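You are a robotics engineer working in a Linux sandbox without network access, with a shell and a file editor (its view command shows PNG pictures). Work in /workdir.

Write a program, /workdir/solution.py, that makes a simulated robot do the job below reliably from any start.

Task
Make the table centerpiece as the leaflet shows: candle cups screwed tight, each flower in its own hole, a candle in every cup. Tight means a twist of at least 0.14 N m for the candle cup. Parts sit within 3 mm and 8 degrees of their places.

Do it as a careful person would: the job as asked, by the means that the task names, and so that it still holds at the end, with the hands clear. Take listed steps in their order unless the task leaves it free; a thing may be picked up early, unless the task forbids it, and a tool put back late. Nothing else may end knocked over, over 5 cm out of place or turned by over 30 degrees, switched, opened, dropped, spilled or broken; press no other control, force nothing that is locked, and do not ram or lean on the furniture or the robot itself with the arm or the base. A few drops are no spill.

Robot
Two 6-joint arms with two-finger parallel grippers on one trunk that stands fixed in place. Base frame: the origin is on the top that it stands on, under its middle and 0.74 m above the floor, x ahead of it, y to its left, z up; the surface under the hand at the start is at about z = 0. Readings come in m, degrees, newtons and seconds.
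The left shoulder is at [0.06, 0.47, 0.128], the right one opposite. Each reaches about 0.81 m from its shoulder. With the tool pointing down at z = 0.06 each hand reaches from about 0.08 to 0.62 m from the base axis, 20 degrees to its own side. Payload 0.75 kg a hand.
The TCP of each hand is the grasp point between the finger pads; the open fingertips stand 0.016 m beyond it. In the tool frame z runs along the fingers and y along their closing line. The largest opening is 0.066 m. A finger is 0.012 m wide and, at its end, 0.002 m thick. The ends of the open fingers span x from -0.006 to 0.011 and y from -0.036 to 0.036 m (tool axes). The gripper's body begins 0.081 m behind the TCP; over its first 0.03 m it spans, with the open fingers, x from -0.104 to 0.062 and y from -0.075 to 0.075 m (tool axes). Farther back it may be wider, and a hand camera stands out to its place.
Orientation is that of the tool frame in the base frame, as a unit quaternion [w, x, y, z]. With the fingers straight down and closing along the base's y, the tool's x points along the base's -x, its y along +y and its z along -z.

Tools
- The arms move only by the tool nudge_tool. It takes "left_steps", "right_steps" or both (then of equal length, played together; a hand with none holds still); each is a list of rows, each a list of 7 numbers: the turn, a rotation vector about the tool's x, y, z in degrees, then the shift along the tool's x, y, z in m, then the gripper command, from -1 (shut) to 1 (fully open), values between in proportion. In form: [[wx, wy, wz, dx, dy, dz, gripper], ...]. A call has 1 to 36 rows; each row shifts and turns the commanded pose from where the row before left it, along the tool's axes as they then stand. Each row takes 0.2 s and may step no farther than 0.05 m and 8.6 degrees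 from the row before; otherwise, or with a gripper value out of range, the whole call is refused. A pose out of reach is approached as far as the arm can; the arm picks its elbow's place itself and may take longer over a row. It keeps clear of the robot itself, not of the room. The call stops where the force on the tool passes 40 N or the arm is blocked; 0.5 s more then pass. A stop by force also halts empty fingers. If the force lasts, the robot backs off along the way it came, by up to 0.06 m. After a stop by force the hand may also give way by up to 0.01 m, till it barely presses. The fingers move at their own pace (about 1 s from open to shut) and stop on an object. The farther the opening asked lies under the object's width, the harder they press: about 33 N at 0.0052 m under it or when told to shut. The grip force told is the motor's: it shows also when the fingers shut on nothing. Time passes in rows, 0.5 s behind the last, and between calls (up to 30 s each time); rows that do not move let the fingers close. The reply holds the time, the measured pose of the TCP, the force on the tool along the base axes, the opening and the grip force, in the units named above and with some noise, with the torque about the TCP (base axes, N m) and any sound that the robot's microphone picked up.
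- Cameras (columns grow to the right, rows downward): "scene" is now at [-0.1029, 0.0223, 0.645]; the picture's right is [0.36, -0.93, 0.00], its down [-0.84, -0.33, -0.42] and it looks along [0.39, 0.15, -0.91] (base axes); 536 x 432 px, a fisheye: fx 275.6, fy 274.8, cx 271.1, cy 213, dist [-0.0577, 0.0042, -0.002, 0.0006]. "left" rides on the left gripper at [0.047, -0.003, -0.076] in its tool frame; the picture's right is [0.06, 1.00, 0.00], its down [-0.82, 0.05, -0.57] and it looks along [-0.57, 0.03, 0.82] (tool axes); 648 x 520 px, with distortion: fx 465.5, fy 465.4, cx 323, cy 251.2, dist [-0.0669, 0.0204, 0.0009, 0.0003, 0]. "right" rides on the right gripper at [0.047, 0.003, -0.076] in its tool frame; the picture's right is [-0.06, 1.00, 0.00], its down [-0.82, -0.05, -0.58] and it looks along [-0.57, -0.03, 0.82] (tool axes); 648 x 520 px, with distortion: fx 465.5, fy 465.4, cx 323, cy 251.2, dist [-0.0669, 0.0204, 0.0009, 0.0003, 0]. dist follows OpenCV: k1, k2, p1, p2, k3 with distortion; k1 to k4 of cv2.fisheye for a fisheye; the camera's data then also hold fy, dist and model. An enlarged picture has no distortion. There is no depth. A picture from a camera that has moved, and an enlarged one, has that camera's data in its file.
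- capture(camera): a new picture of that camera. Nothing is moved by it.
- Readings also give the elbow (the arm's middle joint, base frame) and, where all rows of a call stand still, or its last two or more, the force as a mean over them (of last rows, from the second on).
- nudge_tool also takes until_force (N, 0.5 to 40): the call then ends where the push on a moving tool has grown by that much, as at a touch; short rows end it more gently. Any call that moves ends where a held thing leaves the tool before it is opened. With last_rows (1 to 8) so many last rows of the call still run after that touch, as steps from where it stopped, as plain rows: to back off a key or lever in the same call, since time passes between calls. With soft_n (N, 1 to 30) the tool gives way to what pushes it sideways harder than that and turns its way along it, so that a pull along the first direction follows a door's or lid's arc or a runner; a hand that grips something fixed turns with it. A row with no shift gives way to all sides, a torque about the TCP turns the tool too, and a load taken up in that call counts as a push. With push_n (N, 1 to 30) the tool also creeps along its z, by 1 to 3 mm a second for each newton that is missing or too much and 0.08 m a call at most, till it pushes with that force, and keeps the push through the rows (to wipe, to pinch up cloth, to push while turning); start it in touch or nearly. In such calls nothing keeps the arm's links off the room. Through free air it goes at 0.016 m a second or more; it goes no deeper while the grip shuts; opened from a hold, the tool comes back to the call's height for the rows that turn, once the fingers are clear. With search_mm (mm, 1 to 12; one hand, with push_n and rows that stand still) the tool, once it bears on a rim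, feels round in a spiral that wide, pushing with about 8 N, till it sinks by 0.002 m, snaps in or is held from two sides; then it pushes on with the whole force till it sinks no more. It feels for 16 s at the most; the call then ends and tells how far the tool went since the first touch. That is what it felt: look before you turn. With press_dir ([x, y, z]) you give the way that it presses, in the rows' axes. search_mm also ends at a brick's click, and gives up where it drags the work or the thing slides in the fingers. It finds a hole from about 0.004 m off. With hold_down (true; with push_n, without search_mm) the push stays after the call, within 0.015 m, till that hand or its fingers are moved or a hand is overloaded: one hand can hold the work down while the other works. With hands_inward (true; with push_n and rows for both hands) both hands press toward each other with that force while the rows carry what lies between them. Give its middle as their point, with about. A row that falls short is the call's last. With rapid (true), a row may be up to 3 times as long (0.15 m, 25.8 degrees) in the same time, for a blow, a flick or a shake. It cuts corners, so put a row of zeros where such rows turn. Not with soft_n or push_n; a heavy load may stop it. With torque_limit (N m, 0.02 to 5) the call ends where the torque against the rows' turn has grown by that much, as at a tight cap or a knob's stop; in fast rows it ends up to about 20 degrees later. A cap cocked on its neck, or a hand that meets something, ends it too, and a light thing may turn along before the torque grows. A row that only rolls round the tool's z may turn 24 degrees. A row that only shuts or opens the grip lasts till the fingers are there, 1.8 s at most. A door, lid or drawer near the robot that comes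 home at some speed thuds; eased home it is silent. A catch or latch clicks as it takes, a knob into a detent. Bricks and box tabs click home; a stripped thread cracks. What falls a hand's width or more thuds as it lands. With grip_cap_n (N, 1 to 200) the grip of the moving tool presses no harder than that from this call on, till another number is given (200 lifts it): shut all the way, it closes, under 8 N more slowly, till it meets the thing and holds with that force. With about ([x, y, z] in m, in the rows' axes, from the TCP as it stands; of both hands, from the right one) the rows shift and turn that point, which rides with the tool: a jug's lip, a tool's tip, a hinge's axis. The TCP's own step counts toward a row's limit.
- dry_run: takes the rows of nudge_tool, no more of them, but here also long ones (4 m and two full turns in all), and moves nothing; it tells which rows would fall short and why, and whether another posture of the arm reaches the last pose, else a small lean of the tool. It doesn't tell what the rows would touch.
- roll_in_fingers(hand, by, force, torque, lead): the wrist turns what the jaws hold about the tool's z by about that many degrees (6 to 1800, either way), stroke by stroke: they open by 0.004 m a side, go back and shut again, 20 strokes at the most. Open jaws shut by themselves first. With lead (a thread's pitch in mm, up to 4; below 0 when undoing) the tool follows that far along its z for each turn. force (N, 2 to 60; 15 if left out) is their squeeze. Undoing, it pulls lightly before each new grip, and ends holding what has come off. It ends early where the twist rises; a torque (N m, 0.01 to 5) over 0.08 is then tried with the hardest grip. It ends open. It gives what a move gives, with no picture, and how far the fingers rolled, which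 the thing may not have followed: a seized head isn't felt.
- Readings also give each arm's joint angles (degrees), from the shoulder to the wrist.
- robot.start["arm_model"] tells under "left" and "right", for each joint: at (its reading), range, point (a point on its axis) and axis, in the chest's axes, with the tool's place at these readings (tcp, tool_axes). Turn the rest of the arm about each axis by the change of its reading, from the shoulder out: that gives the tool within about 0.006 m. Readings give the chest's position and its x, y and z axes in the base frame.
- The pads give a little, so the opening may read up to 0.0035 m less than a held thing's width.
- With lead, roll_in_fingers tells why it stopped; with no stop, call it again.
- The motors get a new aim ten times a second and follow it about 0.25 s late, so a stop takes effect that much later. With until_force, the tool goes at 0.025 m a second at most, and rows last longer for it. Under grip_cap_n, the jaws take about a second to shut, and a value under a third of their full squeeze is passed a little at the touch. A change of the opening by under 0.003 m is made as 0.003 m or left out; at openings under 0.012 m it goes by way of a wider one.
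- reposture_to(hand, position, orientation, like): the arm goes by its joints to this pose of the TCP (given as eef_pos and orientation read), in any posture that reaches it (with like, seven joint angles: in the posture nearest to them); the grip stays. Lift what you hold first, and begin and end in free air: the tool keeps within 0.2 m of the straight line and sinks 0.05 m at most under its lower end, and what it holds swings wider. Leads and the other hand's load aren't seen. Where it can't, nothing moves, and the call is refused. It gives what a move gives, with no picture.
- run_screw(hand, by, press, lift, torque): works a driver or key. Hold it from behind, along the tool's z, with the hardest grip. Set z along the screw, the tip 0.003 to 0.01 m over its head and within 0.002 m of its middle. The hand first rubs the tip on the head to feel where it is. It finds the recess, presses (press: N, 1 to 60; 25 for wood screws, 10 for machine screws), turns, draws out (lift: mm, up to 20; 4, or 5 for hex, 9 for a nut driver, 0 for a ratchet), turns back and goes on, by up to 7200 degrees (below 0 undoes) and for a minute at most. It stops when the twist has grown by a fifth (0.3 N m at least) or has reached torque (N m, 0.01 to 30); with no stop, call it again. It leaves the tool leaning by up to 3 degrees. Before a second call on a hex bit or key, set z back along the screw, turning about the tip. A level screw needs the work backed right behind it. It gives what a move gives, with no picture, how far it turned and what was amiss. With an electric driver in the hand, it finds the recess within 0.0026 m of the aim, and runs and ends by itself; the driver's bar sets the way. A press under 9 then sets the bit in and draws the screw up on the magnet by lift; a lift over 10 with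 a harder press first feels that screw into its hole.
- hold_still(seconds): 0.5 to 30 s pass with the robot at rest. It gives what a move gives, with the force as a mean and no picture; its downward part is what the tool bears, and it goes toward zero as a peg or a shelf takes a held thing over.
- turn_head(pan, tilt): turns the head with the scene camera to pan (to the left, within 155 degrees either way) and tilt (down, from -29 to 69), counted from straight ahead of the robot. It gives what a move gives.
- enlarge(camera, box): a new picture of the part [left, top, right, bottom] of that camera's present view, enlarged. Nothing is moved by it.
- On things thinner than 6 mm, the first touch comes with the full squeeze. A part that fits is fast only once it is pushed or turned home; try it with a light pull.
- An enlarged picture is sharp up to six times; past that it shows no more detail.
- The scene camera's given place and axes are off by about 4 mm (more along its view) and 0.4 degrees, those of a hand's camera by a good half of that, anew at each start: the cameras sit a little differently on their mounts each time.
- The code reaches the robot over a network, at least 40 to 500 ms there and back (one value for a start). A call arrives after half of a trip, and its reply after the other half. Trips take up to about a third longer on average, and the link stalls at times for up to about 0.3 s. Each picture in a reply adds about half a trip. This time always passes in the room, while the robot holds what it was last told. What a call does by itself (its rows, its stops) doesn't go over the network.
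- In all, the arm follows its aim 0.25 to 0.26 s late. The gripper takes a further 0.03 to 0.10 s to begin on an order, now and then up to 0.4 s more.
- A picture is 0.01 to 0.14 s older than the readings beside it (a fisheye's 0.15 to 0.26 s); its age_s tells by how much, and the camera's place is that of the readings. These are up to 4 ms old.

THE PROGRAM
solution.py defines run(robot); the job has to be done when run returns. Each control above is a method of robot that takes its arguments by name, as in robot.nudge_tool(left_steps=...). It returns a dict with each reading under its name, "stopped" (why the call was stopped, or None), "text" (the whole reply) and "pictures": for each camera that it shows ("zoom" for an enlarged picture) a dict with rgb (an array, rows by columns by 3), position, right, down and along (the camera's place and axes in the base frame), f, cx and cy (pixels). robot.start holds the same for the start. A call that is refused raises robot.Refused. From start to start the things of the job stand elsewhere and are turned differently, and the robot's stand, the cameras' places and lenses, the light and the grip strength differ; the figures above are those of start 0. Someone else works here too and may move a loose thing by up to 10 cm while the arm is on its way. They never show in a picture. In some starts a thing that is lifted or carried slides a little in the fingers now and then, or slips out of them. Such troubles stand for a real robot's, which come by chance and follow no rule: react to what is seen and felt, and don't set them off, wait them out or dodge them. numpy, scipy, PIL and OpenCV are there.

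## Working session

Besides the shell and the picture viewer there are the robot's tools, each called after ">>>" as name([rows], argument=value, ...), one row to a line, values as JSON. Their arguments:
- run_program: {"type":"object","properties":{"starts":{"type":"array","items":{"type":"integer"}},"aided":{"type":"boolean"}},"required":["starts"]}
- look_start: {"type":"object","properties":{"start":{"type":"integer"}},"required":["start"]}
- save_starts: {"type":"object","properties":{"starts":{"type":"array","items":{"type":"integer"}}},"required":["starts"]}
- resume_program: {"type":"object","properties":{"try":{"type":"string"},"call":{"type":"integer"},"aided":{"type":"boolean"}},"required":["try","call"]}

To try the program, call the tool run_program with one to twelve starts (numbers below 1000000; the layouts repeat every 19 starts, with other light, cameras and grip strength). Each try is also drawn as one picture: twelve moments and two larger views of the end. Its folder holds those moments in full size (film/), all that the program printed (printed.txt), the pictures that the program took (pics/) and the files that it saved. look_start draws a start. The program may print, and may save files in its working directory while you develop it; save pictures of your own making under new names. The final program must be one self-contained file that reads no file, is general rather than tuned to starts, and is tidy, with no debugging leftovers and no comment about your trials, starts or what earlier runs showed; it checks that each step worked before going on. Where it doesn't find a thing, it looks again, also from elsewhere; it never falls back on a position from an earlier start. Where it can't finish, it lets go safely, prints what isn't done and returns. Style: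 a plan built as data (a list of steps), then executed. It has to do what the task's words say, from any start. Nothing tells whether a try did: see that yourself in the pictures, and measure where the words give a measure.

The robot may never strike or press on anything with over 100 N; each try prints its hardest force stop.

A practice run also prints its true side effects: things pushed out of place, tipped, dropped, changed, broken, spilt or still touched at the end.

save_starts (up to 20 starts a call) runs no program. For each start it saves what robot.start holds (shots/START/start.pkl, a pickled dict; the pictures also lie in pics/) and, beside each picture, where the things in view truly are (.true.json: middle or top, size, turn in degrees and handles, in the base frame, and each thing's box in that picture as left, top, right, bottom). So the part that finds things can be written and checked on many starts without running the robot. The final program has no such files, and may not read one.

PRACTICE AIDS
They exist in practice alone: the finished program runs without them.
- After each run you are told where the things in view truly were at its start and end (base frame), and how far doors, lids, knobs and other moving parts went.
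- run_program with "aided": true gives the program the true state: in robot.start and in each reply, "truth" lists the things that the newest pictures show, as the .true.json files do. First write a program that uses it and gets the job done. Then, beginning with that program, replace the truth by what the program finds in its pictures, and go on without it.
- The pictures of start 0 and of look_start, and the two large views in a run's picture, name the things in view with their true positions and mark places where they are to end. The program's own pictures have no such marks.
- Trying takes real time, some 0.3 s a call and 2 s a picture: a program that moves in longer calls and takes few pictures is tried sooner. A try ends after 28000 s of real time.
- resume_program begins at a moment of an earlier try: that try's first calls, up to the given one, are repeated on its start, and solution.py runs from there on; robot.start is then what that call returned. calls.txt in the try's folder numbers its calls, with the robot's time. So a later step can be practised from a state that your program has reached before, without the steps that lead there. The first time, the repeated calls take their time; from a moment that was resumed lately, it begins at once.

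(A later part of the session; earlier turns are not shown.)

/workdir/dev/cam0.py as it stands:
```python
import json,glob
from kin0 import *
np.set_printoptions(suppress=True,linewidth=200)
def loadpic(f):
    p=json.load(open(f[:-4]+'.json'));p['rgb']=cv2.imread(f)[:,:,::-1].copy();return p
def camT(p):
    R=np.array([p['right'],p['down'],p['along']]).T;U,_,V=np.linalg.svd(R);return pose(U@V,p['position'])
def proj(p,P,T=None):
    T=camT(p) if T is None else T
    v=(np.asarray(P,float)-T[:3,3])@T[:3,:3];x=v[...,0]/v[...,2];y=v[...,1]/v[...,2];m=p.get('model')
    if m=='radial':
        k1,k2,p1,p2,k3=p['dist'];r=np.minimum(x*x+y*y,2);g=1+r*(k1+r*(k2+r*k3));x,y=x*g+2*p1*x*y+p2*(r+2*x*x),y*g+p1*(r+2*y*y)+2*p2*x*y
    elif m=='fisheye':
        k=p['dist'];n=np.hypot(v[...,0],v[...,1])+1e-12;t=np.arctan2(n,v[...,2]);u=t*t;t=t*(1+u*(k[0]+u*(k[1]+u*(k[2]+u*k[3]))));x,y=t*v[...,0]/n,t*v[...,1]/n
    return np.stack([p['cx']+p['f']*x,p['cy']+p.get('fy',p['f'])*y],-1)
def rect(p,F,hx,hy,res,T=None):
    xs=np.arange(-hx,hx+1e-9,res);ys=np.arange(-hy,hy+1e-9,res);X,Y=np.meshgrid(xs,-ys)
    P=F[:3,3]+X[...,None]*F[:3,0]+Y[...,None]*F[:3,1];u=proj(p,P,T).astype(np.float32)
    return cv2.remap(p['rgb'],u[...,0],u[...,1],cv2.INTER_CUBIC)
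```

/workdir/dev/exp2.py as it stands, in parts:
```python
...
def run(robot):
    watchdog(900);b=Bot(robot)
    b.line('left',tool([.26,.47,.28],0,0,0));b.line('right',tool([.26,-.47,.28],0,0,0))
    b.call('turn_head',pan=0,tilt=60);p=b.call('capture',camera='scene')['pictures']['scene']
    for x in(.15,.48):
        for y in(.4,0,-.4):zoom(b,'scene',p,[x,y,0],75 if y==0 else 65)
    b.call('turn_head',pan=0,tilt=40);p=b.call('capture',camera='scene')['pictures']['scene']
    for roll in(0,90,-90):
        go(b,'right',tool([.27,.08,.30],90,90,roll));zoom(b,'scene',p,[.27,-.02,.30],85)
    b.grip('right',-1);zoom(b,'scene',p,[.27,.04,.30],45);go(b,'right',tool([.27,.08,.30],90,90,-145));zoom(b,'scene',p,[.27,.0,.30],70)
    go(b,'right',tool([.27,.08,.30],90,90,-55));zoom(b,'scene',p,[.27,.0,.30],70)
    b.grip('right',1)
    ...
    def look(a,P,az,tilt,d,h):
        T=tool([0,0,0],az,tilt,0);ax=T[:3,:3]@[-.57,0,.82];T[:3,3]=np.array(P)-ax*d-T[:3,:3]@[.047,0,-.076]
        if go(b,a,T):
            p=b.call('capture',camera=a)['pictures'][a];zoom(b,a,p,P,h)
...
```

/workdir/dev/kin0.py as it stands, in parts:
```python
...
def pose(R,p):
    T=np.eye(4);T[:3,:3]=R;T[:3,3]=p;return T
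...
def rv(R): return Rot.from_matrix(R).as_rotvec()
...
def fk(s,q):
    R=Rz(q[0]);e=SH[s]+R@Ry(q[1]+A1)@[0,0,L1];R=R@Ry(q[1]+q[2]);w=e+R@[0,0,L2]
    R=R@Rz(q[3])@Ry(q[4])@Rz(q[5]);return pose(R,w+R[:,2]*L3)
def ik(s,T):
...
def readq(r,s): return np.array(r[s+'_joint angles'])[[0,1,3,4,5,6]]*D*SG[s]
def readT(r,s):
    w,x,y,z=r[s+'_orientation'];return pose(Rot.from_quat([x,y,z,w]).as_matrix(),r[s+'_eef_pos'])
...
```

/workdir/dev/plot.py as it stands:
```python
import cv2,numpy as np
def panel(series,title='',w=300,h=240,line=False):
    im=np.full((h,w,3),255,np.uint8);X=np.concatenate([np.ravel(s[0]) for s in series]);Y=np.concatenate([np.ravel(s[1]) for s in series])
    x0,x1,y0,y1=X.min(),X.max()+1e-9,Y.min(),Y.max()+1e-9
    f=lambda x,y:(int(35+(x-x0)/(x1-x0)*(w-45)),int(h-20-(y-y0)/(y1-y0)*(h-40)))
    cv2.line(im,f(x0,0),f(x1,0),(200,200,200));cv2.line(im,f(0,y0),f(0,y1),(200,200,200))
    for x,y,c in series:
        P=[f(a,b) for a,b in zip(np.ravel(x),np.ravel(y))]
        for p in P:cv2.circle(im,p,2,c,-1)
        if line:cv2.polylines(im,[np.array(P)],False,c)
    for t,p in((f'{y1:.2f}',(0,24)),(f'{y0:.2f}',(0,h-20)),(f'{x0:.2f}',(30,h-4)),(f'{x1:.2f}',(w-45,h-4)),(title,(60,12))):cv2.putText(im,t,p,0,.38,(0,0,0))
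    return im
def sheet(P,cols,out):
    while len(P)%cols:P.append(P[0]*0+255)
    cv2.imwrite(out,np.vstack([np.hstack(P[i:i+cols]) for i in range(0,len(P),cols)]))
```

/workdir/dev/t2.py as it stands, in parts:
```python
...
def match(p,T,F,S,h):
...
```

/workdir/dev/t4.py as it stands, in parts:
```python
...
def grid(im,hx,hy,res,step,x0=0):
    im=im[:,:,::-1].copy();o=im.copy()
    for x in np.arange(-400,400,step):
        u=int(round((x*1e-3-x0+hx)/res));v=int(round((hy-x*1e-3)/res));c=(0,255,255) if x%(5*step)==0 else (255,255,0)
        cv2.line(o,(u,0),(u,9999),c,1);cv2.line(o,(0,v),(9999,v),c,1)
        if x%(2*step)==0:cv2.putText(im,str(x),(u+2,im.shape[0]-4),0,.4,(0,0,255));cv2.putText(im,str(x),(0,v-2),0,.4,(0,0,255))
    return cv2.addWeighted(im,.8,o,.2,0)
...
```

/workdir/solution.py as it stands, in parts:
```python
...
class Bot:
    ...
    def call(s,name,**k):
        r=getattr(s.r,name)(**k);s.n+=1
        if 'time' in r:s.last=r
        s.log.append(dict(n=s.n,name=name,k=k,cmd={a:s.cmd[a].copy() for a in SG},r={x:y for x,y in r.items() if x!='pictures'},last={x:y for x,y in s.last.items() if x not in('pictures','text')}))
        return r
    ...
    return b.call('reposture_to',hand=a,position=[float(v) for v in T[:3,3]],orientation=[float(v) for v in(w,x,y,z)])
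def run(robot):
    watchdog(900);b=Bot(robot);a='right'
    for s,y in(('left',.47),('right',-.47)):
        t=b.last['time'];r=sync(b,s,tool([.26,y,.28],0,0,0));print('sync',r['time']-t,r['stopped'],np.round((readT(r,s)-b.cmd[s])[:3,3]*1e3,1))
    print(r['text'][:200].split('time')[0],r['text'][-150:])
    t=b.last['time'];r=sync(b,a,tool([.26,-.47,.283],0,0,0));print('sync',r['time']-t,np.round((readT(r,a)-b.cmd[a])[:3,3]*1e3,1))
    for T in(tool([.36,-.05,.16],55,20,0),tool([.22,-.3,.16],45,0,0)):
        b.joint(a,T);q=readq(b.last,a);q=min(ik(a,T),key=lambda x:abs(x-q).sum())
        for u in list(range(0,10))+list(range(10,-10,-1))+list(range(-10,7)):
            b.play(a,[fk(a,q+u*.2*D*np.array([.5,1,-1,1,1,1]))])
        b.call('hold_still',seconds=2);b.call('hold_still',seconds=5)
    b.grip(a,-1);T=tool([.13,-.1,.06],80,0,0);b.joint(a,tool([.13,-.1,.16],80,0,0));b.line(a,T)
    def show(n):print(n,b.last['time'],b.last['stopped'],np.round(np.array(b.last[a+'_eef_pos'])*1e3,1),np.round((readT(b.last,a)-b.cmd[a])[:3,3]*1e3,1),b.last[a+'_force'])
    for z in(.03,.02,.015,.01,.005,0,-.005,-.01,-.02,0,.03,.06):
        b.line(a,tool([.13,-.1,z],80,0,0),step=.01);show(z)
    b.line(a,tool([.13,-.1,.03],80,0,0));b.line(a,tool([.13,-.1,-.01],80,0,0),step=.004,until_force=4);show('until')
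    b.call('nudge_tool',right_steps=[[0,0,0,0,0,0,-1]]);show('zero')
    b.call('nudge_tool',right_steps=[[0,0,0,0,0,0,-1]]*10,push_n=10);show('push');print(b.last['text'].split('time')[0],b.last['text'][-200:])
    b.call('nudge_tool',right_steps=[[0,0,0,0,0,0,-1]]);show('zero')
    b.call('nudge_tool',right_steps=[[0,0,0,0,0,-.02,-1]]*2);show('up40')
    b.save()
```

>>> run_program(starts=[2], aided=true)

```text
start 2: the program ran to its end; ended at 129 s after 124 calls; force stops 2, the hardest at 48 N; side effects: none; picture: runs/010_start2/film.png
truly, at the start (base frame, m): moss planter middle [0.36, -0.03, 0.028], turned -90.0 degrees; rose pick middle [0.227, 0.1, 0.013], turned 157.0 degrees; marigold pick middle [0.203, -0.169, 0.019], turned 41.0 degrees; hydrangea pick middle [0.222, -0.029, 0.02], turned 38.0 degrees; marigold pick middle [0.483, -0.101, 0.019], turned -73.0 degrees; rose pick middle [0.544, -0.253, 0.013], turned 158.0 degrees; rose pick middle [0.066, 0.167, 0.013], turned 16.0 degrees; hydrangea pick middle [0.386, -0.501, 0.02], turned -116.0 degrees; marigold pick middle [0.309, 0.455, 0.019], turned -30.0 degrees; hydrangea pick middle [0.179, -0.28, 0.02], turned -21.0 degrees; rose pick middle [0.198, -0.488, 0.013], turned 10.0 degrees; taper candle middle [0.49, 0.359, 0.071], turned -100.0 degrees; taper candle middle [0.48, 0.3, 0.071], turned -100.0 degrees; taper candle middle [0.47, 0.24, 0.071], turned -100.0 degrees; candle cup middle [0.41, -0.252, 0.02], turned -90.0 degrees; candle cup middle [0.525, -0.354, 0.02], turned 30.0 degrees
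truly, at the end (base frame, m): moss planter middle [0.36, -0.03, 0.028], turned -90.0 degrees; rose pick middle [0.227, 0.1, 0.013], turned 157.0 degrees; marigold pick middle [0.203, -0.169, 0.019], turned 41.0 degrees; marigold pick middle [0.483, -0.101, 0.019], turned -73.0 degrees; rose pick middle [0.544, -0.253, 0.013], turned 158.0 degrees; rose pick middle [0.066, 0.167, 0.013], turned 16.0 degrees; marigold pick middle [0.309, 0.455, 0.019], turned -30.0 degrees; hydrangea pick middle [0.179, -0.28, 0.02], turned -21.0 degrees; rose pick middle [0.198, -0.488, 0.013], turned 10.0 degrees; taper candle middle [0.49, 0.359, 0.071], turned -100.0 degrees; taper candle middle [0.48, 0.3, 0.071], turned -100.0 degrees; taper candle middle [0.47, 0.24, 0.071], turned -100.0 degrees; candle cup middle [0.41, -0.252, 0.02], turned -90.0 degrees; candle cup middle [0.525, -0.354, 0.02], turned 30.0 degrees; candle cup middle [0.53, -0.428, 0.02], turned -65.0 degrees; flower rack middle [0.3, -0.34, 0.016], turned -90.0 degrees
sync 2.1 None [ 2.3 -0.9 -2.6]
sync 1.5 None [ 4.5  1.5 -2.1]
 471, 0.421]
chest position: [0.0, -0.0001, 0.128]
chest axes: [[1.0, -0.0001, 0.0], [0.0001, 1.0, 0.0], [0.0, 0.0, 1.0]]
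head pan, tilt: [-11.8, 68.8]
sync 0.8000000000000003 [ 2.   0.7 -5.9]
0.03 109.9 None [130.4 -99.7  29.3] [ 0.4  0.3 -0.7] [1.0, 1.5, 2.1]
0.02 110.7 None [130.5 -99.4  19. ] [ 0.5  0.6 -1. ] [-0.1, 1.5, 2.1]
0.015 111.5 None [130.5 -99.4  14.1] [ 0.5  0.6 -0.9] [0.4, 0.9, 3.3]
0.01 112.3 None [130.5 -99.4  13.7] [0.5 0.6 3.7] [-0.8, -3.2, 20.2]
0.005 113.3 None [130.5 -99.5  13.7] [0.5 0.5 8.7] [-1.8, -10.6, 29.8]
0 114.4 stopped in row 1 (right hand): the force on the tool passed its limit at 48 N (the readings are from after the stop); the commanded pose is now the measured one [129.6 -99.5  13.8] [-0.4  0.5 13.8] [-0.2, -1.7, 1.1]
-0.005 115.2 None [129.7 -99.5  13.7] [-0.3  0.5 18.7] [-0.6, -2.5, 9.7]
-0.01 116.0 None [129.7 -99.5  13.7] [-0.3  0.5 23.7] [-2.7, -8.6, 22.9]
-0.02 117.0 stopped in row 1 (right hand): the force on the tool passed its limit at 48 N (the readings are from after the stop); the commanded pose is now the measured one [129.7 -99.6  13.8] [-0.3  0.4 33.8] [-0.7, -1.5, 3.1]
0 118.0 None [ 129.3 -104.4   23.3] [-0.7 -4.4 23.3] [-0.1, -1.1, -3.4]
0.03 119.2 None [ 129.1 -103.5   53. ] [-0.9 -3.5 23. ] [0.3, -1.2, -4.1]
0.06 120.5 None [ 128.5 -104.6   83.7] [-1.5 -4.6 23.7] [-0.4, -1.3, -3.3]
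until 123.9 None [130.9 -95.1  29.8] [ 0.9  4.9 39.8] [-0.5, 1.3, 2.2]
zero 124.7 None [130.9 -95.3  29.5] [ 0.9  4.7 39.5] [0.6, 1.6, 2.5]
push 127.3 None [131.1 -94.8  14. ] [ 1.1  5.2 24. ] [0.2, 1.0, 4.9]
 he tool's z of: [170.0, -170.0]
chest position: [0.0, -0.0001, 0.128]
chest axes: [[1.0, 0.0, 0.0], [0.0, 1.0, 0.0], [0.0, 0.0, 1.0]]
head pan, tilt: [-11.8, 68.8]
stops so far: 2, the hardest at 48 N
zero 128.1 None [131.1 -94.8  14.1] [ 1.1  5.2 24.1] [0.5, 0.6, 4.3]
up40 129.1 None [ 129.  -102.    38.1] [-1.  -2.  48.1] [-0.3, -1.4, -3.0]
```

```bash
cd /workdir
cat > dev/t6.py <<'E'
from cam0 import *
from plot import *
L=pickle.load(open('runs/010_start2/log.pkl','rb'));a='right';P=[]
def jac(q):
    T=fk(a,q);J=np.zeros((6,6))
    for j in range(6):
        U=fk(a,q+np.eye(6)[j]*1e-5);J[:3,j]=(U-T)[:3,3]/1e-5;J[3:,j]=rv(U[:3,:3]@T[:3,:3].T)/1e-5
    return J
E=[e for e in L if e['name']=='hold_still' or (e['name']=='nudge_tool' and len(e['k']['right_steps'])==1)]
Q=[]
for S in(E[:49],E[49:98]):
    C=[];M=[];Tq=[]
    for e in S:
        q=readq(e['r'],a);near=lambda T:min(ik(a,T) or [q],key=lambda x:abs(x-q).sum())
        C.append(near(e['cmd'][a])/D);M.append(near(readT(e['r'],a))/D);Tq.append(jac(q).T@np.r_[e['r'][a+'_force'],e['r'][a+'_ft_torque']])
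    C=np.array(C);M=np.array(M);Tq=np.array(Tq);print(np.round(C[0]),'creep',np.round(M[-2]-M[-3],2),np.round(M[-1]-M[-2],2))
    P+=[panel([(C[:,j]-C[0,j],M[:,j]-C[0,j],(255,0,0))],f'j{j+1} q vs cmd',line=True) for j in range(6)]
    Q+=[panel([(C[:,j]-M[:,j],Tq[:,j],(0,0,255))],f'j{j+1} torque vs lag') for j in range(6)]
    print('K Nm/deg',[np.round(np.polyfit(C[:,j]-M[:,j],Tq[:,j],1),2) for j in range(6)])
sheet(P+Q,6,'v/a.png')
print([l for l in L[-3]['r']['text'].split('\n') if not l.startswith(('left','right_e','right_o','chest','head'))])
E
python3 dev/t6.py
```

```text
[54. 18. 80.  0. 61. -1.] creep [ 0.03 -0.03  0.07  0.03 -0.2   0.13] [ 0.02  0.1  -0.16 -0.01  0.06  0.02]
K Nm/deg [array([-0.75,  0.03]), array([0.31, 0.67]), array([-3.19, -1.41]), array([-0.2,  0. ]), array([2.81, 0.16]), array([-0.04, -0.  ])]
[ 47. -22. 126.   0.  77.   2.] creep [ 0.04 -0.02 -0.12 -0.05  0.04 -0.1 ] [ 0.01  0.1  -0.22  0.11  0.07 -0.02]
K Nm/deg [array([-0.12, -0.03]), array([0.37, 0.33]), array([-3.06, -1.03]), array([-0.44, -0.01]), array([ 1.78, -0.22]), array([-0.03, -0.  ])]
['time: 127.3', 'right_force: [0.2, 1.0, 4.9]', 'right_mean force: [0.01, -0.53, 9.36]', 'right_ft_torque: [0.12, -0.05, -0.03]', 'right_gripper_width: 0.0', 'right_finger_force: 0.0', 'right_joint angles: [79.3, 16.2, 0.0, 112.0, -0.1, 50.3, -0.7]', "right joints allow a turn about the tool's z of: [170.0, -170.0]", 'stops so far: 2, the hardest at 48 N']
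```

View /workdir/v/a.png

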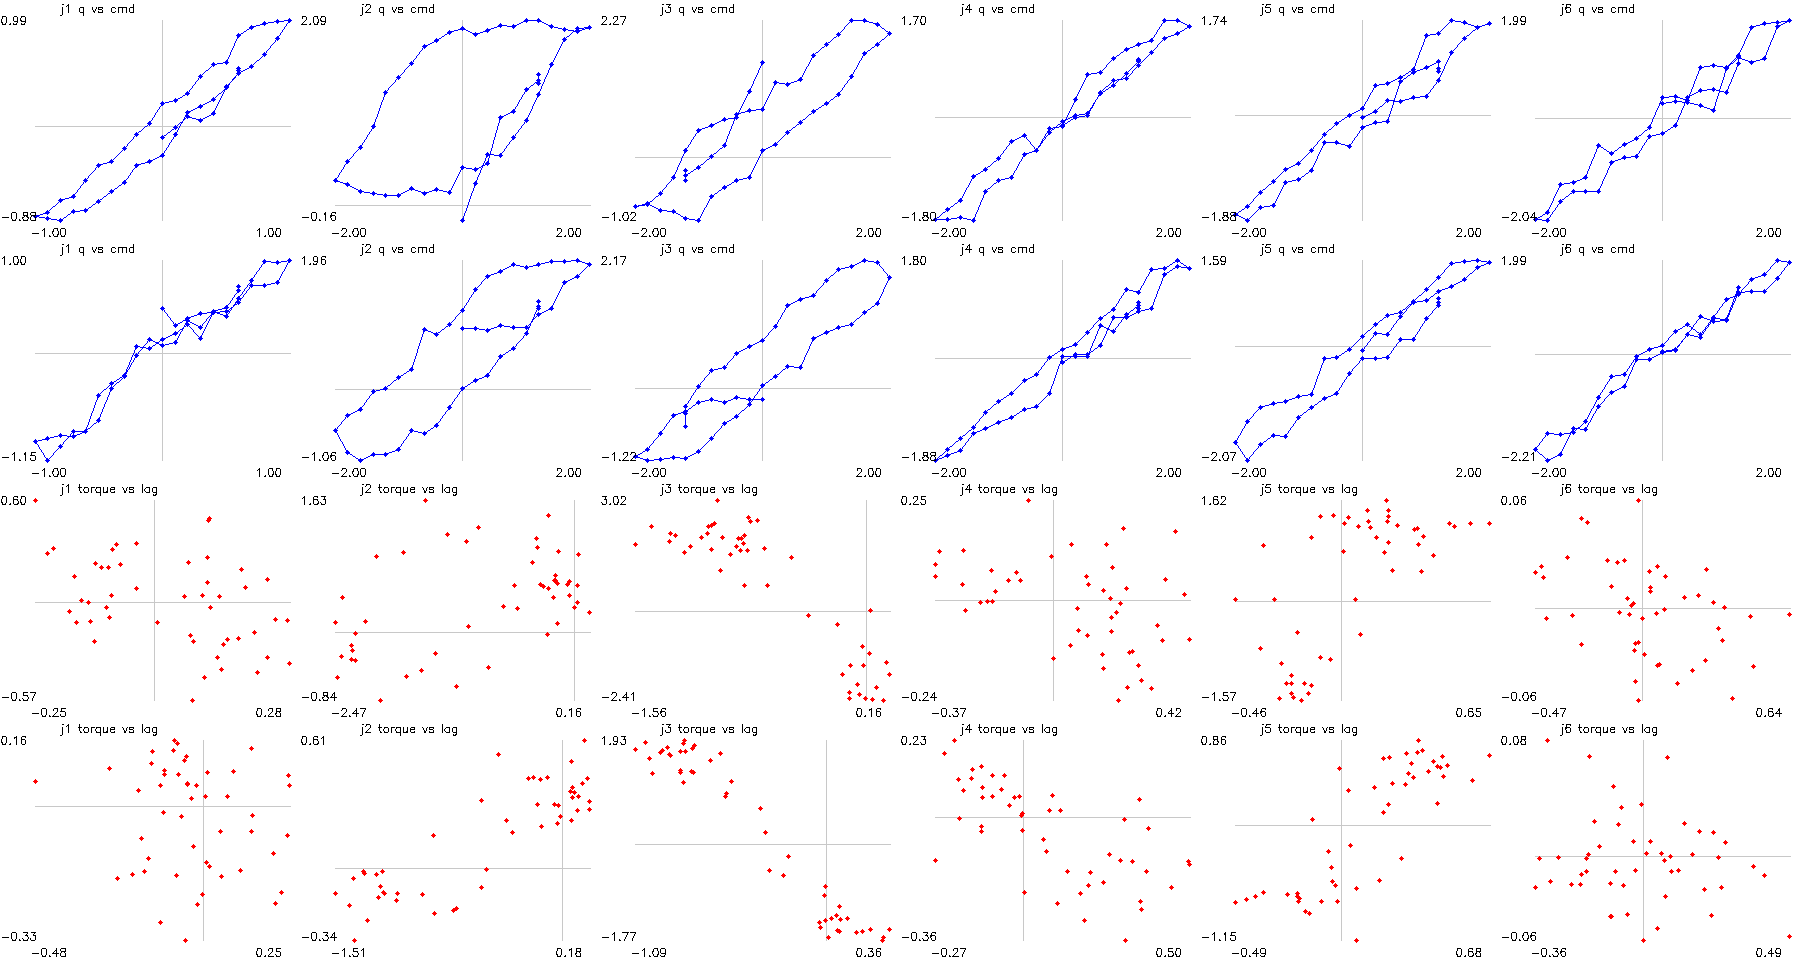

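```bash
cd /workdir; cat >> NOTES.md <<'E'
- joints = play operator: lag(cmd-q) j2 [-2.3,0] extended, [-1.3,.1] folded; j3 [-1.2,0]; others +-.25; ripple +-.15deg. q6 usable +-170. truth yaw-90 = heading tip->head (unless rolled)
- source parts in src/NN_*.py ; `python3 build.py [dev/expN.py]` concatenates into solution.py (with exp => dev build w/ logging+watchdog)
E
mkdir -p src; cat > src/10_geometry.py <<'E'
"""Builds the table centerpiece with two arms.

The leaflet's steps are a list (PLAN) that is worked off in order. The robot first
calibrates both arms and all cameras on the planter. It then finds each part in its
pictures, picks it up, passes it from hand to hand until it is held the right way for
its seat, measures it in the fingers, fits it, and looks whether it sits.
"""
import itertools
from dataclasses import dataclass

import cv2
import numpy as np
from scipy.optimize import least_squares
from scipy.spatial.transform import Rotation

DEG = np.pi / 180
MM = 0.001
UP = np.array([0.0, 0.0, 1.0])


class Setback(Exception):
    """A step did not work out; it may be tried again after a new look."""


# ---------------------------------------------------------------- poses (4 x 4, also in stacks)

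def turn(axis, angle):
    angle = np.asarray(angle, float)
    pose = np.zeros(angle.shape + (4, 4)) + np.eye(4)
    i, j = (axis + 1) % 3, (axis + 2) % 3
    pose[..., i, i] = pose[..., j, j] = np.cos(angle)
    pose[..., j, i], pose[..., i, j] = np.sin(angle), -np.sin(angle)
    return pose


def shift(vector):
    vector = np.asarray(vector, float)
    pose = np.zeros(vector.shape[:-1] + (4, 4)) + np.eye(4)
    pose[..., :3, 3] = vector
    return pose


def invert(pose):
    back = np.zeros_like(pose) + np.eye(4)
    back[..., :3, :3] = np.swapaxes(pose[..., :3, :3], -1, -2)
    back[..., :3, 3] = -(back[..., :3, :3] @ pose[..., :3, 3:])[..., 0]
    return back


def carry(pose, points):
    """Points (one, or rows of them) from the pose's axes into the outer ones."""
    points = np.asarray(points, float)
    origin = pose[..., :3, 3] if points.ndim == 1 else pose[..., None, :3, 3]
    return points @ np.swapaxes(pose[..., :3, :3], -1, -2) + origin


def to_vector(pose):
    return np.concatenate([Rotation.from_matrix(pose[..., :3, :3]).as_rotvec(), pose[..., :3, 3]], -1)


def from_vector(vector):
    pose = shift(vector[..., 3:])
    pose[..., :3, :3] = Rotation.from_rotvec(vector[..., :3]).as_matrix()
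    return pose


def length(vector):
    return np.linalg.norm(vector, axis=-1)


def unit(vector):
    return vector / (length(vector)[..., None] + 1e-12)


def angle_between(a, b):
    return np.arccos(np.clip(np.sum(unit(a) * unit(b), -1), -1, 1))


def along(origin, axis):
    """A pose at the origin whose z runs along the axis."""
    axis = unit(np.asarray(axis, float))
    heading, lean = np.arctan2(axis[..., 1], axis[..., 0]), np.arccos(np.clip(axis[..., 2], -1, 1))
    return shift(origin) @ turn(2, heading) @ turn(1, lean) @ turn(2, -heading)


def mesh(*values):
    """All combinations of the values, as one flat array for each."""
    return [grid.ravel() for grid in np.meshgrid(*values, indexing="ij")]

E
cat > src/20_arm.py <<'E'

# ---------------------------------------------------------------- the arms

FULL_OPENING = 0.066
FINGER_BALLS = MM * np.array(  # x, z and radius; they touch the finger's inner face
    [(x, z, radius) for z, radius, xs in [
        (14.3, 1.7, (-2, 2.5, 7)), (8, 2.7, (-4, 2, 8)), (0, 4.3, (-6, 1.5, 9)), (-10, 6.3, (-8, 10)),
        (-22, 8.8, (-11, 11)), (-36, 11.6, (-14, 13)), (-50, 14.5, (-17, 14)), (-66, 16, (-8, 8))] for x in xs])
PALM_BALLS = MM * np.array(  # x, y, z and radius: rail, camera, motor, bracket, wrist
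    [(-6, y, -91, 25) for y in (-62, -37, -12, 12, 37, 62)]
    + [(50, 0, -85, 17), (30, 0, -88, 14), (-12, 0, -120, 32), (-58, 0, -122, 27), (-92, 0, -118, 35),
       (0, 0, -155, 40), (0, 0, -200, 42)])
HAND_BALLS = 2 * len(FINGER_BALLS) + len(PALM_BALLS)
USUAL_LAG = DEG * np.array([  # command minus reading by joint: plain, by direction, by reach, by both
    [0.0, -0.8, -0.5, 0.0, 0.0, 0.0], [0.15, 0.9, 0.5, 0.2, 0.25, 0.15],
    [0.0, -0.4, 0.0, 0.0, 0.0, 0.0], [0.0, 0.4, 0.0, 0.0, 0.0, 0.0]])


def hand_balls(opening):
    """Balls (x, y, z, radius in the tool's axes) that fill the hand."""
    x, z, radius = FINGER_BALLS.T
    fingers = [np.stack([x, side * (opening / 2 + radius), z, radius], 1) for side in (1, -1)]
    return np.concatenate(fingers + [PALM_BALLS])


def place_balls(pose, balls):
    centres = carry(pose, balls[:, :3])
    return np.concatenate([centres, np.broadcast_to(balls[:, 3:], centres.shape[:-1] + (1,))], -1)


class Arm:
    """Kinematics, calibration and state of one arm. Joints q and poses are the true ones."""

    def __init__(self, side, start):
        model = start["arm_model"][side]
        used = [0, 1, 3, 4, 5, 6]
        shoulder, elbow, wrist = (np.array(model["point"][i]) for i in (1, 3, 5))
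        axes, tcp = np.array(model["axis"]), np.array(model["tcp"])
        self.side, self.used = side, used
        self.signs = np.sign([axes[0, 2], 1, 1, axes[4] @ (wrist - elbow), 1, axes[6] @ (tcp - wrist)])
        self.shoulder = shoulder + [0, 0, start["chest position"][2]]
        self.upper, self.fore, self.hand = length(elbow - shoulder), length(wrist - elbow), length(tcp - wrist)
        self.crook = model["at"][3] * DEG - angle_between(elbow - shoulder, wrist - elbow)
        self.low, self.high = (np.array(model["range"])[used] * DEG + [8 * DEG, -8 * DEG]).T
        self.low[2], self.low[4] = self.crook + 16 * DEG, 14 * DEG
        self.offset = np.zeros(6)
        self.mount_error = np.eye(4)
        self.read(start)
        self.lens = start["pictures"][side]
        self.mount = invert(self.told) @ camera_pose(self.lens)
        self.aim, self.aim_known = self.told, False
        self.heading = np.zeros(6)
        self.lag_sums = [np.eye(4) * np.ones((6, 1, 1)), USUAL_LAG.T.copy()]
        self.grip = 1.0
        self.held = self.hold = None

    def read(self, reply):
        w, x, y, z = reply[self.side + "_orientation"]
        self.told = shift(reply[self.side + "_eef_pos"])
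        self.told[:3, :3] = Rotation.from_quat([x, y, z, w]).as_matrix()
        self.told_q = np.array(reply[self.side + "_joint angles"])[self.used] * self.signs * DEG
        self.opening = reply[self.side + "_gripper_width"]
        self.force = np.array(reply.get(self.side + "_mean force", reply[self.side + "_force"]))
        self.torque = np.array(reply[self.side + "_ft_torque"])

    def corrected(self, told, told_q, offset):
        return told @ invert(self.tool(told_q)) @ self.tool(told_q + offset)

    @property
    def pose(self):
        return self.corrected(self.told, self.told_q, self.offset)

    @property
    def q(self):
        return self.joints_at(self.pose, self.told_q + self.offset)

    @property
    def eye(self):
        """The hand camera in the tool's axes."""
        return self.mount @ self.mount_error

    def links(self, q):
        upper = shift(self.shoulder) @ turn(2, q[..., 0]) @ turn(1, q[..., 1] + self.crook)
        fore = upper @ shift(UP * self.upper) @ turn(1, q[..., 2] - self.crook)
        wrist = fore @ shift(UP * self.fore) @ turn(2, q[..., 3]) @ turn(1, q[..., 4]) @ turn(2, q[..., 5])
        return upper, fore, wrist @ shift(UP * self.hand)

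    def tool(self, q):
        return self.links(q)[2]

    def solve(self, pose):
        """Joints for tool poses (elbow up, wrist not flipped), and whether they are within range."""
        wrist = pose[..., :3, 3] - self.hand * pose[..., :3, 2] - self.shoulder
        cosine = (length(wrist) ** 2 - self.upper ** 2 - self.fore ** 2) / (2 * self.upper * self.fore)
        bend = np.arccos(np.clip(cosine, -1, 1))
        swing = np.arctan2(wrist[..., 1], wrist[..., 0])
        lean = (np.arctan2(length(wrist[..., :2]), wrist[..., 2])
                - np.arctan2(self.fore * np.sin(bend), self.upper + self.fore * np.cos(bend)))
        rest = turn(1, -lean - bend) @ turn(2, -swing) @ pose
        q = np.stack([swing, lean - self.crook, bend + self.crook, np.arctan2(rest[..., 1, 2], rest[..., 0, 2]),
                      np.arccos(np.clip(rest[..., 2, 2], -1, 1)), np.arctan2(rest[..., 2, 1], -rest[..., 2, 0])], -1)
        return q, self.allows(q)

    def allows(self, q):
        return ((q > self.low) & (q < self.high)).all(-1)

    def joints_at(self, pose, near):
        q = self.solve(pose)[0]
        q = near + (q - near + np.pi) % (2 * np.pi) - np.pi
        return q if np.abs(q - near).max() < 15 * DEG else near

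    def strain(self, q):
        """0 in an easy posture, growing to about 1 for each joint at its limit."""
        room = np.minimum(q - self.low, self.high - q) / (DEG * np.array([15, 15, 20, 30, 15, 20]))
        return (np.clip(1 - room, 0, 1) ** 2).sum(-1)

    def balls(self, q, opening=None, load=None):
        """Balls that fill hand, load and links. Without an opening: the hand and its load as they are."""
        if opening is None:
            opening = self.opening
            load = None if self.held is None else place_balls(self.hold, self.held.shape.balls)
        hand = hand_balls(opening) if load is None else np.concatenate([hand_balls(opening), load])
        upper, fore, tool = self.links(q)
        fore_balls = np.array([(0, 0, z, 0.045) for z in np.linspace(0, self.fore - 0.05, 6)])
        upper_balls = np.array([(0, 0, z, 0.045) for z in np.linspace(0.14, self.upper - 0.055, 3)])
        return np.concatenate([place_balls(tool, hand), place_balls(fore, fore_balls),
                               place_balls(upper, upper_balls)], -2)

    def lag_terms(self, q, heading):
        reach = length(self.links(q)[1][..., :2, 2] * self.fore + self.links(q)[1][..., :2, 3] - self.shoulder[:2])
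        reach = np.broadcast_to((reach[..., None] - 0.35) / 0.2, np.shape(heading))
        return np.stack([np.ones_like(reach), heading, reach, heading * reach], -1)

    def expected_lag(self, q, heading):
        """How far friction keeps each joint behind its command while it moves in that direction."""
        weights = np.linalg.solve(self.lag_sums[0], self.lag_sums[1][..., None])[..., 0]
        return (self.lag_terms(q, heading) * weights).sum(-1)

    def lag(self):
        return self.joints_at(self.aim, self.told_q) - self.joints_at(self.told, self.told_q)

    def learn_lag(self, moved):
        terms = self.lag_terms(self.q, self.heading) * moved[:, None]
        self.lag_sums[0] += terms[:, :, None] * terms[:, None, :]
        self.lag_sums[1] += terms * self.lag()[:, None]

E
cat > src/30_picture.py <<'E'

# ---------------------------------------------------------------- pictures

def camera_pose(data):
    pose = shift(data["position"])
    pose[:3, :3] = Rotation.from_matrix(np.array([data["right"], data["down"], data["along"]]).T).as_matrix()
    return pose


def lens_box(lens, pose, points):
    """The box in a camera's raw view that holds the points."""
    local = carry(invert(pose), points)
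    off_axis = np.minimum(np.arctan2(length(local[:, :2]), local[:, 2]), 1.2)
    radius = off_axis if lens["model"] == "fisheye" else np.tan(np.minimum(off_axis, 0.9))
    radius = radius * (1 + lens["dist"][0] * radius ** 2 + lens["dist"][1] * radius ** 4)
    pixels = [lens["cx"], lens["cy"]] + lens["f"] * radius[:, None] * unit(local[:, :2])
    size = np.array(lens["rgb"].shape[1::-1])
    first = np.clip(np.floor(pixels.min(0)), 0, size - 40)
    last = np.clip(np.ceil(pixels.max(0)), first + 40, size)
    return [int(value) for value in (*first, *last)]


class Picture:
    """An enlarged picture (free of distortion) with the true pose of its camera."""

    def __init__(self, data, pose):
        self.rgb, self.pose = np.ascontiguousarray(data["rgb"]), pose
        self.focus, self.centre = data["f"], np.array([data["cx"], data["cy"]])
        self.size = np.array(self.rgb.shape[1::-1])

    @property
    def origin(self):
        return self.pose[:3, 3]

    def project(self, points, pose=None):
        local = carry(invert(self.pose if pose is None else pose), points)
        return self.centre + self.focus * local[..., :2] / np.maximum(local[..., 2:], 1e-3)

    def shows(self, points, border=0):
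        pixels = self.project(points)
        return ((pixels >= border) & (pixels <= self.size - 1 - border)).all(-1)

    def rays(self, pixels):
        flat = (np.asarray(pixels, float) - self.centre) / self.focus
        return unit(np.concatenate([flat, np.ones_like(flat[..., :1])], -1) @ self.pose[:3, :3].T)

    def at_height(self, pixels, height):
        rays = self.rays(pixels)
        return self.origin + rays * (height - self.origin[2]) / np.minimum(rays[..., 2:], -0.02)

    def scale(self, point):
        """Pixels for each metre at that point."""
        return self.focus / max((point - self.origin) @ self.pose[:3, 2], 0.02)

    def sample(self, layer, pixels):
        pixels = np.asarray(pixels, np.float32)
        return cv2.remap(layer, pixels[..., 0], pixels[..., 1], cv2.INTER_LINEAR)

    def flatten(self, plane, half_size, step, pose=None):
        """The picture as it lies on a plane; columns run along the plane's x, rows along its y."""
        x, y = np.meshgrid(*[np.arange(-half, half + step / 2, step) for half in half_size])
        points = carry(plane, np.stack([x, y, 0 * x], -1))
        blur = 0.4 * step * self.scale(plane[:3, 3])
        source = cv2.GaussianBlur(self.rgb, (0, 0), min(blur, 3)) if blur > 0.6 else self.rgb
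        return self.sample(source, self.project(points, pose))


def blobs(mask, least=1):
    """The connected parts of a mask, each as its pixels (column, row), largest first."""
    _, labels, stats, _ = cv2.connectedComponentsWithStats(mask.astype(np.uint8))
    found = []
    for label in np.argsort(-stats[:, 4]):
        left, top, width, height, area = stats[label]
        if label and area >= least:
            found.append(np.argwhere(labels[top:top + height, left:left + width] == label)[:, ::-1] + [left, top])
    return found


def morph(mask, operation, radius):
    size = 2 * max(int(round(radius)), 1) + 1
    kernel = cv2.getStructuringElement(cv2.MORPH_ELLIPSE, (size, size))
    return cv2.morphologyEx(mask.astype(np.uint8), operation, kernel) > 0


def log_colour(rgb, blur=1.0):
    return np.log(cv2.GaussianBlur(rgb.astype(np.float32), (0, 0), blur) + 4)

E
cat > src/40_planter.py <<'E'

# ---------------------------------------------------------------- the planter

MOSS_HEIGHT = 0.045
PLANTER_HALF = np.array([0.177, 0.085])
HOLES = np.array([(0.068 * column, 0.05 * row, 0) for row in (-1, 1) for column in range(-2, 3)])
MAP_HALF, MAP_STEP = np.array([0.2, 0.11]), 0.0005


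def moss_mask(rgb):
    red, green, blue = np.moveaxis(log_colour(rgb), -1, 0)
    return (green - red > 0.0) & (green - blue > 0.3)


def moss_grain(rgb):
    shade = np.log(rgb[..., :2].astype(np.float32).mean(-1) + 4)
    return cv2.GaussianBlur(shade, (0, 0), 1.2) - cv2.GaussianBlur(shade, (0, 0), 10)


def map_points(pixels):
    flat = np.asarray(pixels, float) * MAP_STEP - MAP_HALF
    return np.concatenate([flat, 0 * flat[..., :1]], -1)


def rough_planter(picture):
    """The pose of the moss (up to a half turn) from a picture of the whole table, or None."""
    plane, half, step = shift([0.32, 0, MOSS_HEIGHT]), np.array([0.4, 0.55]), 0.002
    moss = morph(morph(moss_mask(picture.flatten(plane, half, step)), cv2.MORPH_CLOSE, 1), cv2.MORPH_OPEN, 4)
    for pixels in blobs(moss, 0.02 / step ** 2):
        centre, sides, angle = cv2.minAreaRect(pixels.astype(np.float32))
        if np.abs(np.sort(sides)[::-1] * step - 2 * PLANTER_HALF + 0.015).max() < 0.03:
            angle += 90 * (sides[1] > sides[0])
            return plane @ shift([*(np.array(centre) * step - half), 0]) @ turn(2, angle * DEG)
    return None


def find_rings(picture, pose):
    """The brass rings of the holes near that pose: their places on the planter and in the picture."""
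    colour = log_colour(picture.flatten(pose, MAP_HALF, MAP_STEP))
    colour -= np.median(colour[100:-100, 100:-100], (0, 1))
    other = morph((colour[..., 0] - colour[..., 1] > 0.16) | (colour[..., 1] < -0.8), cv2.MORPH_CLOSE, 3)
    pairs = []
    for pixels in blobs(other, 300):
        point = map_points(pixels.mean(0))
        hole = HOLES[np.argmin(length(HOLES - point))]
        if np.abs(np.ptp(pixels, axis=0) * MAP_STEP - 0.014).max() < 0.004 and length(hole - point) < 0.015:
            pairs.append((hole, picture.project(carry(pose, point))))
    return [np.array(column) for column in zip(*pairs)] if len(pairs) >= 8 else None


def fit_camera(picture, points, pixels, pose, prior=None):
    """The camera pose near that one under which the points fall on the pixels."""
    def misses(vector):
        miss = (picture.project(points, pose @ from_vector(vector)) - pixels).ravel()
        return miss if prior is None else np.concatenate([miss / 0.3, vector / prior])
    return pose @ from_vector(least_squares(misses, np.zeros(6), loss="soft_l1", max_nfev=30).x)


class Planter:
    """The planter's pose (on the moss, the bow toward -y) and a map of the moss to find it by."""

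    def __init__(self, picture, pose, rings):
        self.seen_from = fit_camera(picture, *rings, invert(pose) @ picture.pose)
        self.grain = moss_grain(picture.flatten(np.eye(4), MAP_HALF, MAP_STEP, self.seen_from))
        self.pose = pose

    def turn_round(self):
        self.pose = self.pose @ turn(2, np.pi)
        self.grain = np.ascontiguousarray(self.grain[::-1, ::-1])

    def matches(self, picture, camera, reach, half):
        flat = picture.flatten(np.eye(4), MAP_HALF, MAP_STEP, camera)
        grain, size = moss_grain(flat), 2 * half + 1
        pure = cv2.blur(moss_mask(flat).astype(np.float32), (size, size)) > 0.96
        spots = np.argwhere(pure[70:-70:12, 70:-70:12]) * 12 + 70
        pairs = []
        for row, column in spots[::max(1, len(spots) // 160)]:
            top, left = max(row - half - reach, 0), max(column - half - reach, 0)
            fit = cv2.matchTemplate(self.grain[top:row + half + reach + 1, left:column + half + reach + 1],
                                    grain[row - half:row + half + 1, column - half:column + half + 1],
                                    cv2.TM_CCOEFF_NORMED)
            _, best, _, (i, j) = cv2.minMaxLoc(fit)
            if best > 0.62 and 0 < i < fit.shape[1] - 1 and 0 < j < fit.shape[0] - 1:
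                before, after = np.array([fit[j, i - 1], fit[j - 1, i]]), np.array([fit[j, i + 1], fit[j + 1, i]])
                fine = 0.5 * (before - after) / np.minimum(before + after - 2 * best, -1e-6)
                pairs.append([(column, row), fine + (left + half + i, top + half + j)])
        return np.array(pairs, np.float32).reshape(-1, 2, 2)

    def locate(self, picture):
        """The camera's pose in the planter's axes and the moss points that tell it, or None."""
        camera = invert(self.pose) @ picture.pose
        for reach, half, slack in ((64, 20, 4.0), (10, 14, 1.5), (4, 14, 1.0)):
            pairs = self.matches(picture, camera, reach, half)
            if len(pairs) < 12:
                return None
            agree = cv2.findHomography(pairs[:, 0].copy(), pairs[:, 1].copy(), cv2.RANSAC, slack)[1]
            pairs = pairs[agree.ravel() > 0] if agree is not None else pairs[:0]
            if len(pairs) < 12:
                return None
            points = map_points(pairs[:, 1])
            camera = fit_camera(picture, points, picture.project(map_points(pairs[:, 0]), camera), camera,
                                prior=np.array([3 * DEG] * 3 + [0.015] * 3))
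        return camera, points


def calibrate(arms, sightings, pose):
    """Sets joint offsets and camera mounts from sightings of the planter; gives its pose and the worst miss."""
    spread = np.array([2 * DEG] * 6 + [0.25 * DEG] * 3 + [0.0015] * 3)

    def planter_at(vector):
        return pose @ shift([vector[0], vector[1], 0]) @ turn(2, vector[2])

    def misses(vector):
        parts = []
        for arm, own in zip(arms, vector[3:].reshape(-1, 12)):
            told, told_q, camera, middle = (np.array(column) for column in zip(*sightings[arm.side]))
            eye = arm.corrected(told, told_q, own[:6]) @ arm.mount @ from_vector(own[6:])
            miss = shift(-middle) @ invert(planter_at(vector)) @ eye @ invert(camera) @ shift(middle)
            parts.append((to_vector(miss) / ([0.12 * DEG] * 3 + [0.4 * MM] * 3)).ravel())
        return np.concatenate(parts + [(vector[3:].reshape(-1, 12) / spread).ravel()])

    fit = least_squares(misses, np.zeros(3 + 12 * len(arms)), loss="soft_l1", f_scale=2, x_scale=0.01, max_nfev=40)
    for arm, own in zip(arms, fit.x[3:].reshape(-1, 12)):
        arm.offset, arm.mount_error = own[:6], from_vector(own[6:])
    return planter_at(fit.x), fit.fun[:-12 * len(arms)]

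E
cat > src/60_motion.py <<'E'

# ---------------------------------------------------------------- room to move

def box_gap(pose, half, balls):
    outside = np.abs(carry(invert(pose), balls[..., :3])) - half
    return length(np.maximum(outside, 0)) + np.minimum(outside.max(-1), 0) - balls[..., 3]


def ball_gap(balls, others):
    """For each of the balls, the gap to the nearest of the others."""
    a, b = balls[..., :3], others[..., :3]
    square = (a * a).sum(-1)[..., None] + (b * b).sum(-1)[..., None, :] - 2 * a @ np.swapaxes(b, -1, -2)
    return (np.sqrt(np.maximum(square, 0)) - others[..., None, :, 3]).min(-1) - balls[..., 3]


class Room:
    """What the arms have to keep clear of."""

    def __init__(self, arms):
        self.posts = [((0, 0), 0.052, 0.12), ((-0.01, 0), 0.04, 0.6), ((-0.05, 0), 0.1, (0.56, 0.8))]
        self.own_boxes = []
        for arm in arms:
            self.posts += [(arm.shoulder[:2], 0.11, 0.014), (arm.shoulder[:2], 0.068, 0.1),
                           (arm.shoulder[:2], 0.045, 0.17)]
            self.own_boxes.append((shift([arm.shoulder[0] - 0.13, arm.shoulder[1], 0]), np.array([0.07, 0.045, 0.085])))
        self.unknown = [(shift([0.4, 0, 0]), np.array([0.4, 0.7, 0.14])), (shift([0.75, 0, 0]), np.array([0.19, 0.4, 0.32]))]
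        self.boxes = []
        self.planter = None
        self.things = []

    def solids(self):
        planter = [] if self.planter is None else [
            (self.planter.pose @ shift(-UP * MOSS_HEIGHT), np.append(PLANTER_HALF, MOSS_HEIGHT + 0.002))]
        return self.own_boxes + self.unknown + self.boxes + planter

    def gaps(self, balls, without=(), floor=0.0, extra=None):
        """For each ball, the gap to the nearest surface."""
        x, y, z, radius = np.moveaxis(balls, -1, 0)
        gap = np.minimum(z - floor, np.minimum(0.78 - x, 0.7 - np.abs(y))) - radius
        for (centre_x, centre_y), width, height in self.posts:
            bottom, top = height if isinstance(height, tuple) else (-1, height)
            side, end = np.hypot(x - centre_x, y - centre_y) - width, np.maximum(z - top, bottom - z)
            outside = np.hypot(np.maximum(side, 0), np.maximum(end, 0)) + np.minimum(np.maximum(side, end), 0)
            gap = np.minimum(gap, outside - radius)
        for pose, half in self.solids():
            gap = np.minimum(gap, box_gap(pose, half, balls))
        others = [thing.balls() for thing in self.things if not thing.holder and thing not in without]
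        others = np.concatenate(others + [np.zeros((0, 4)) if extra is None else extra])
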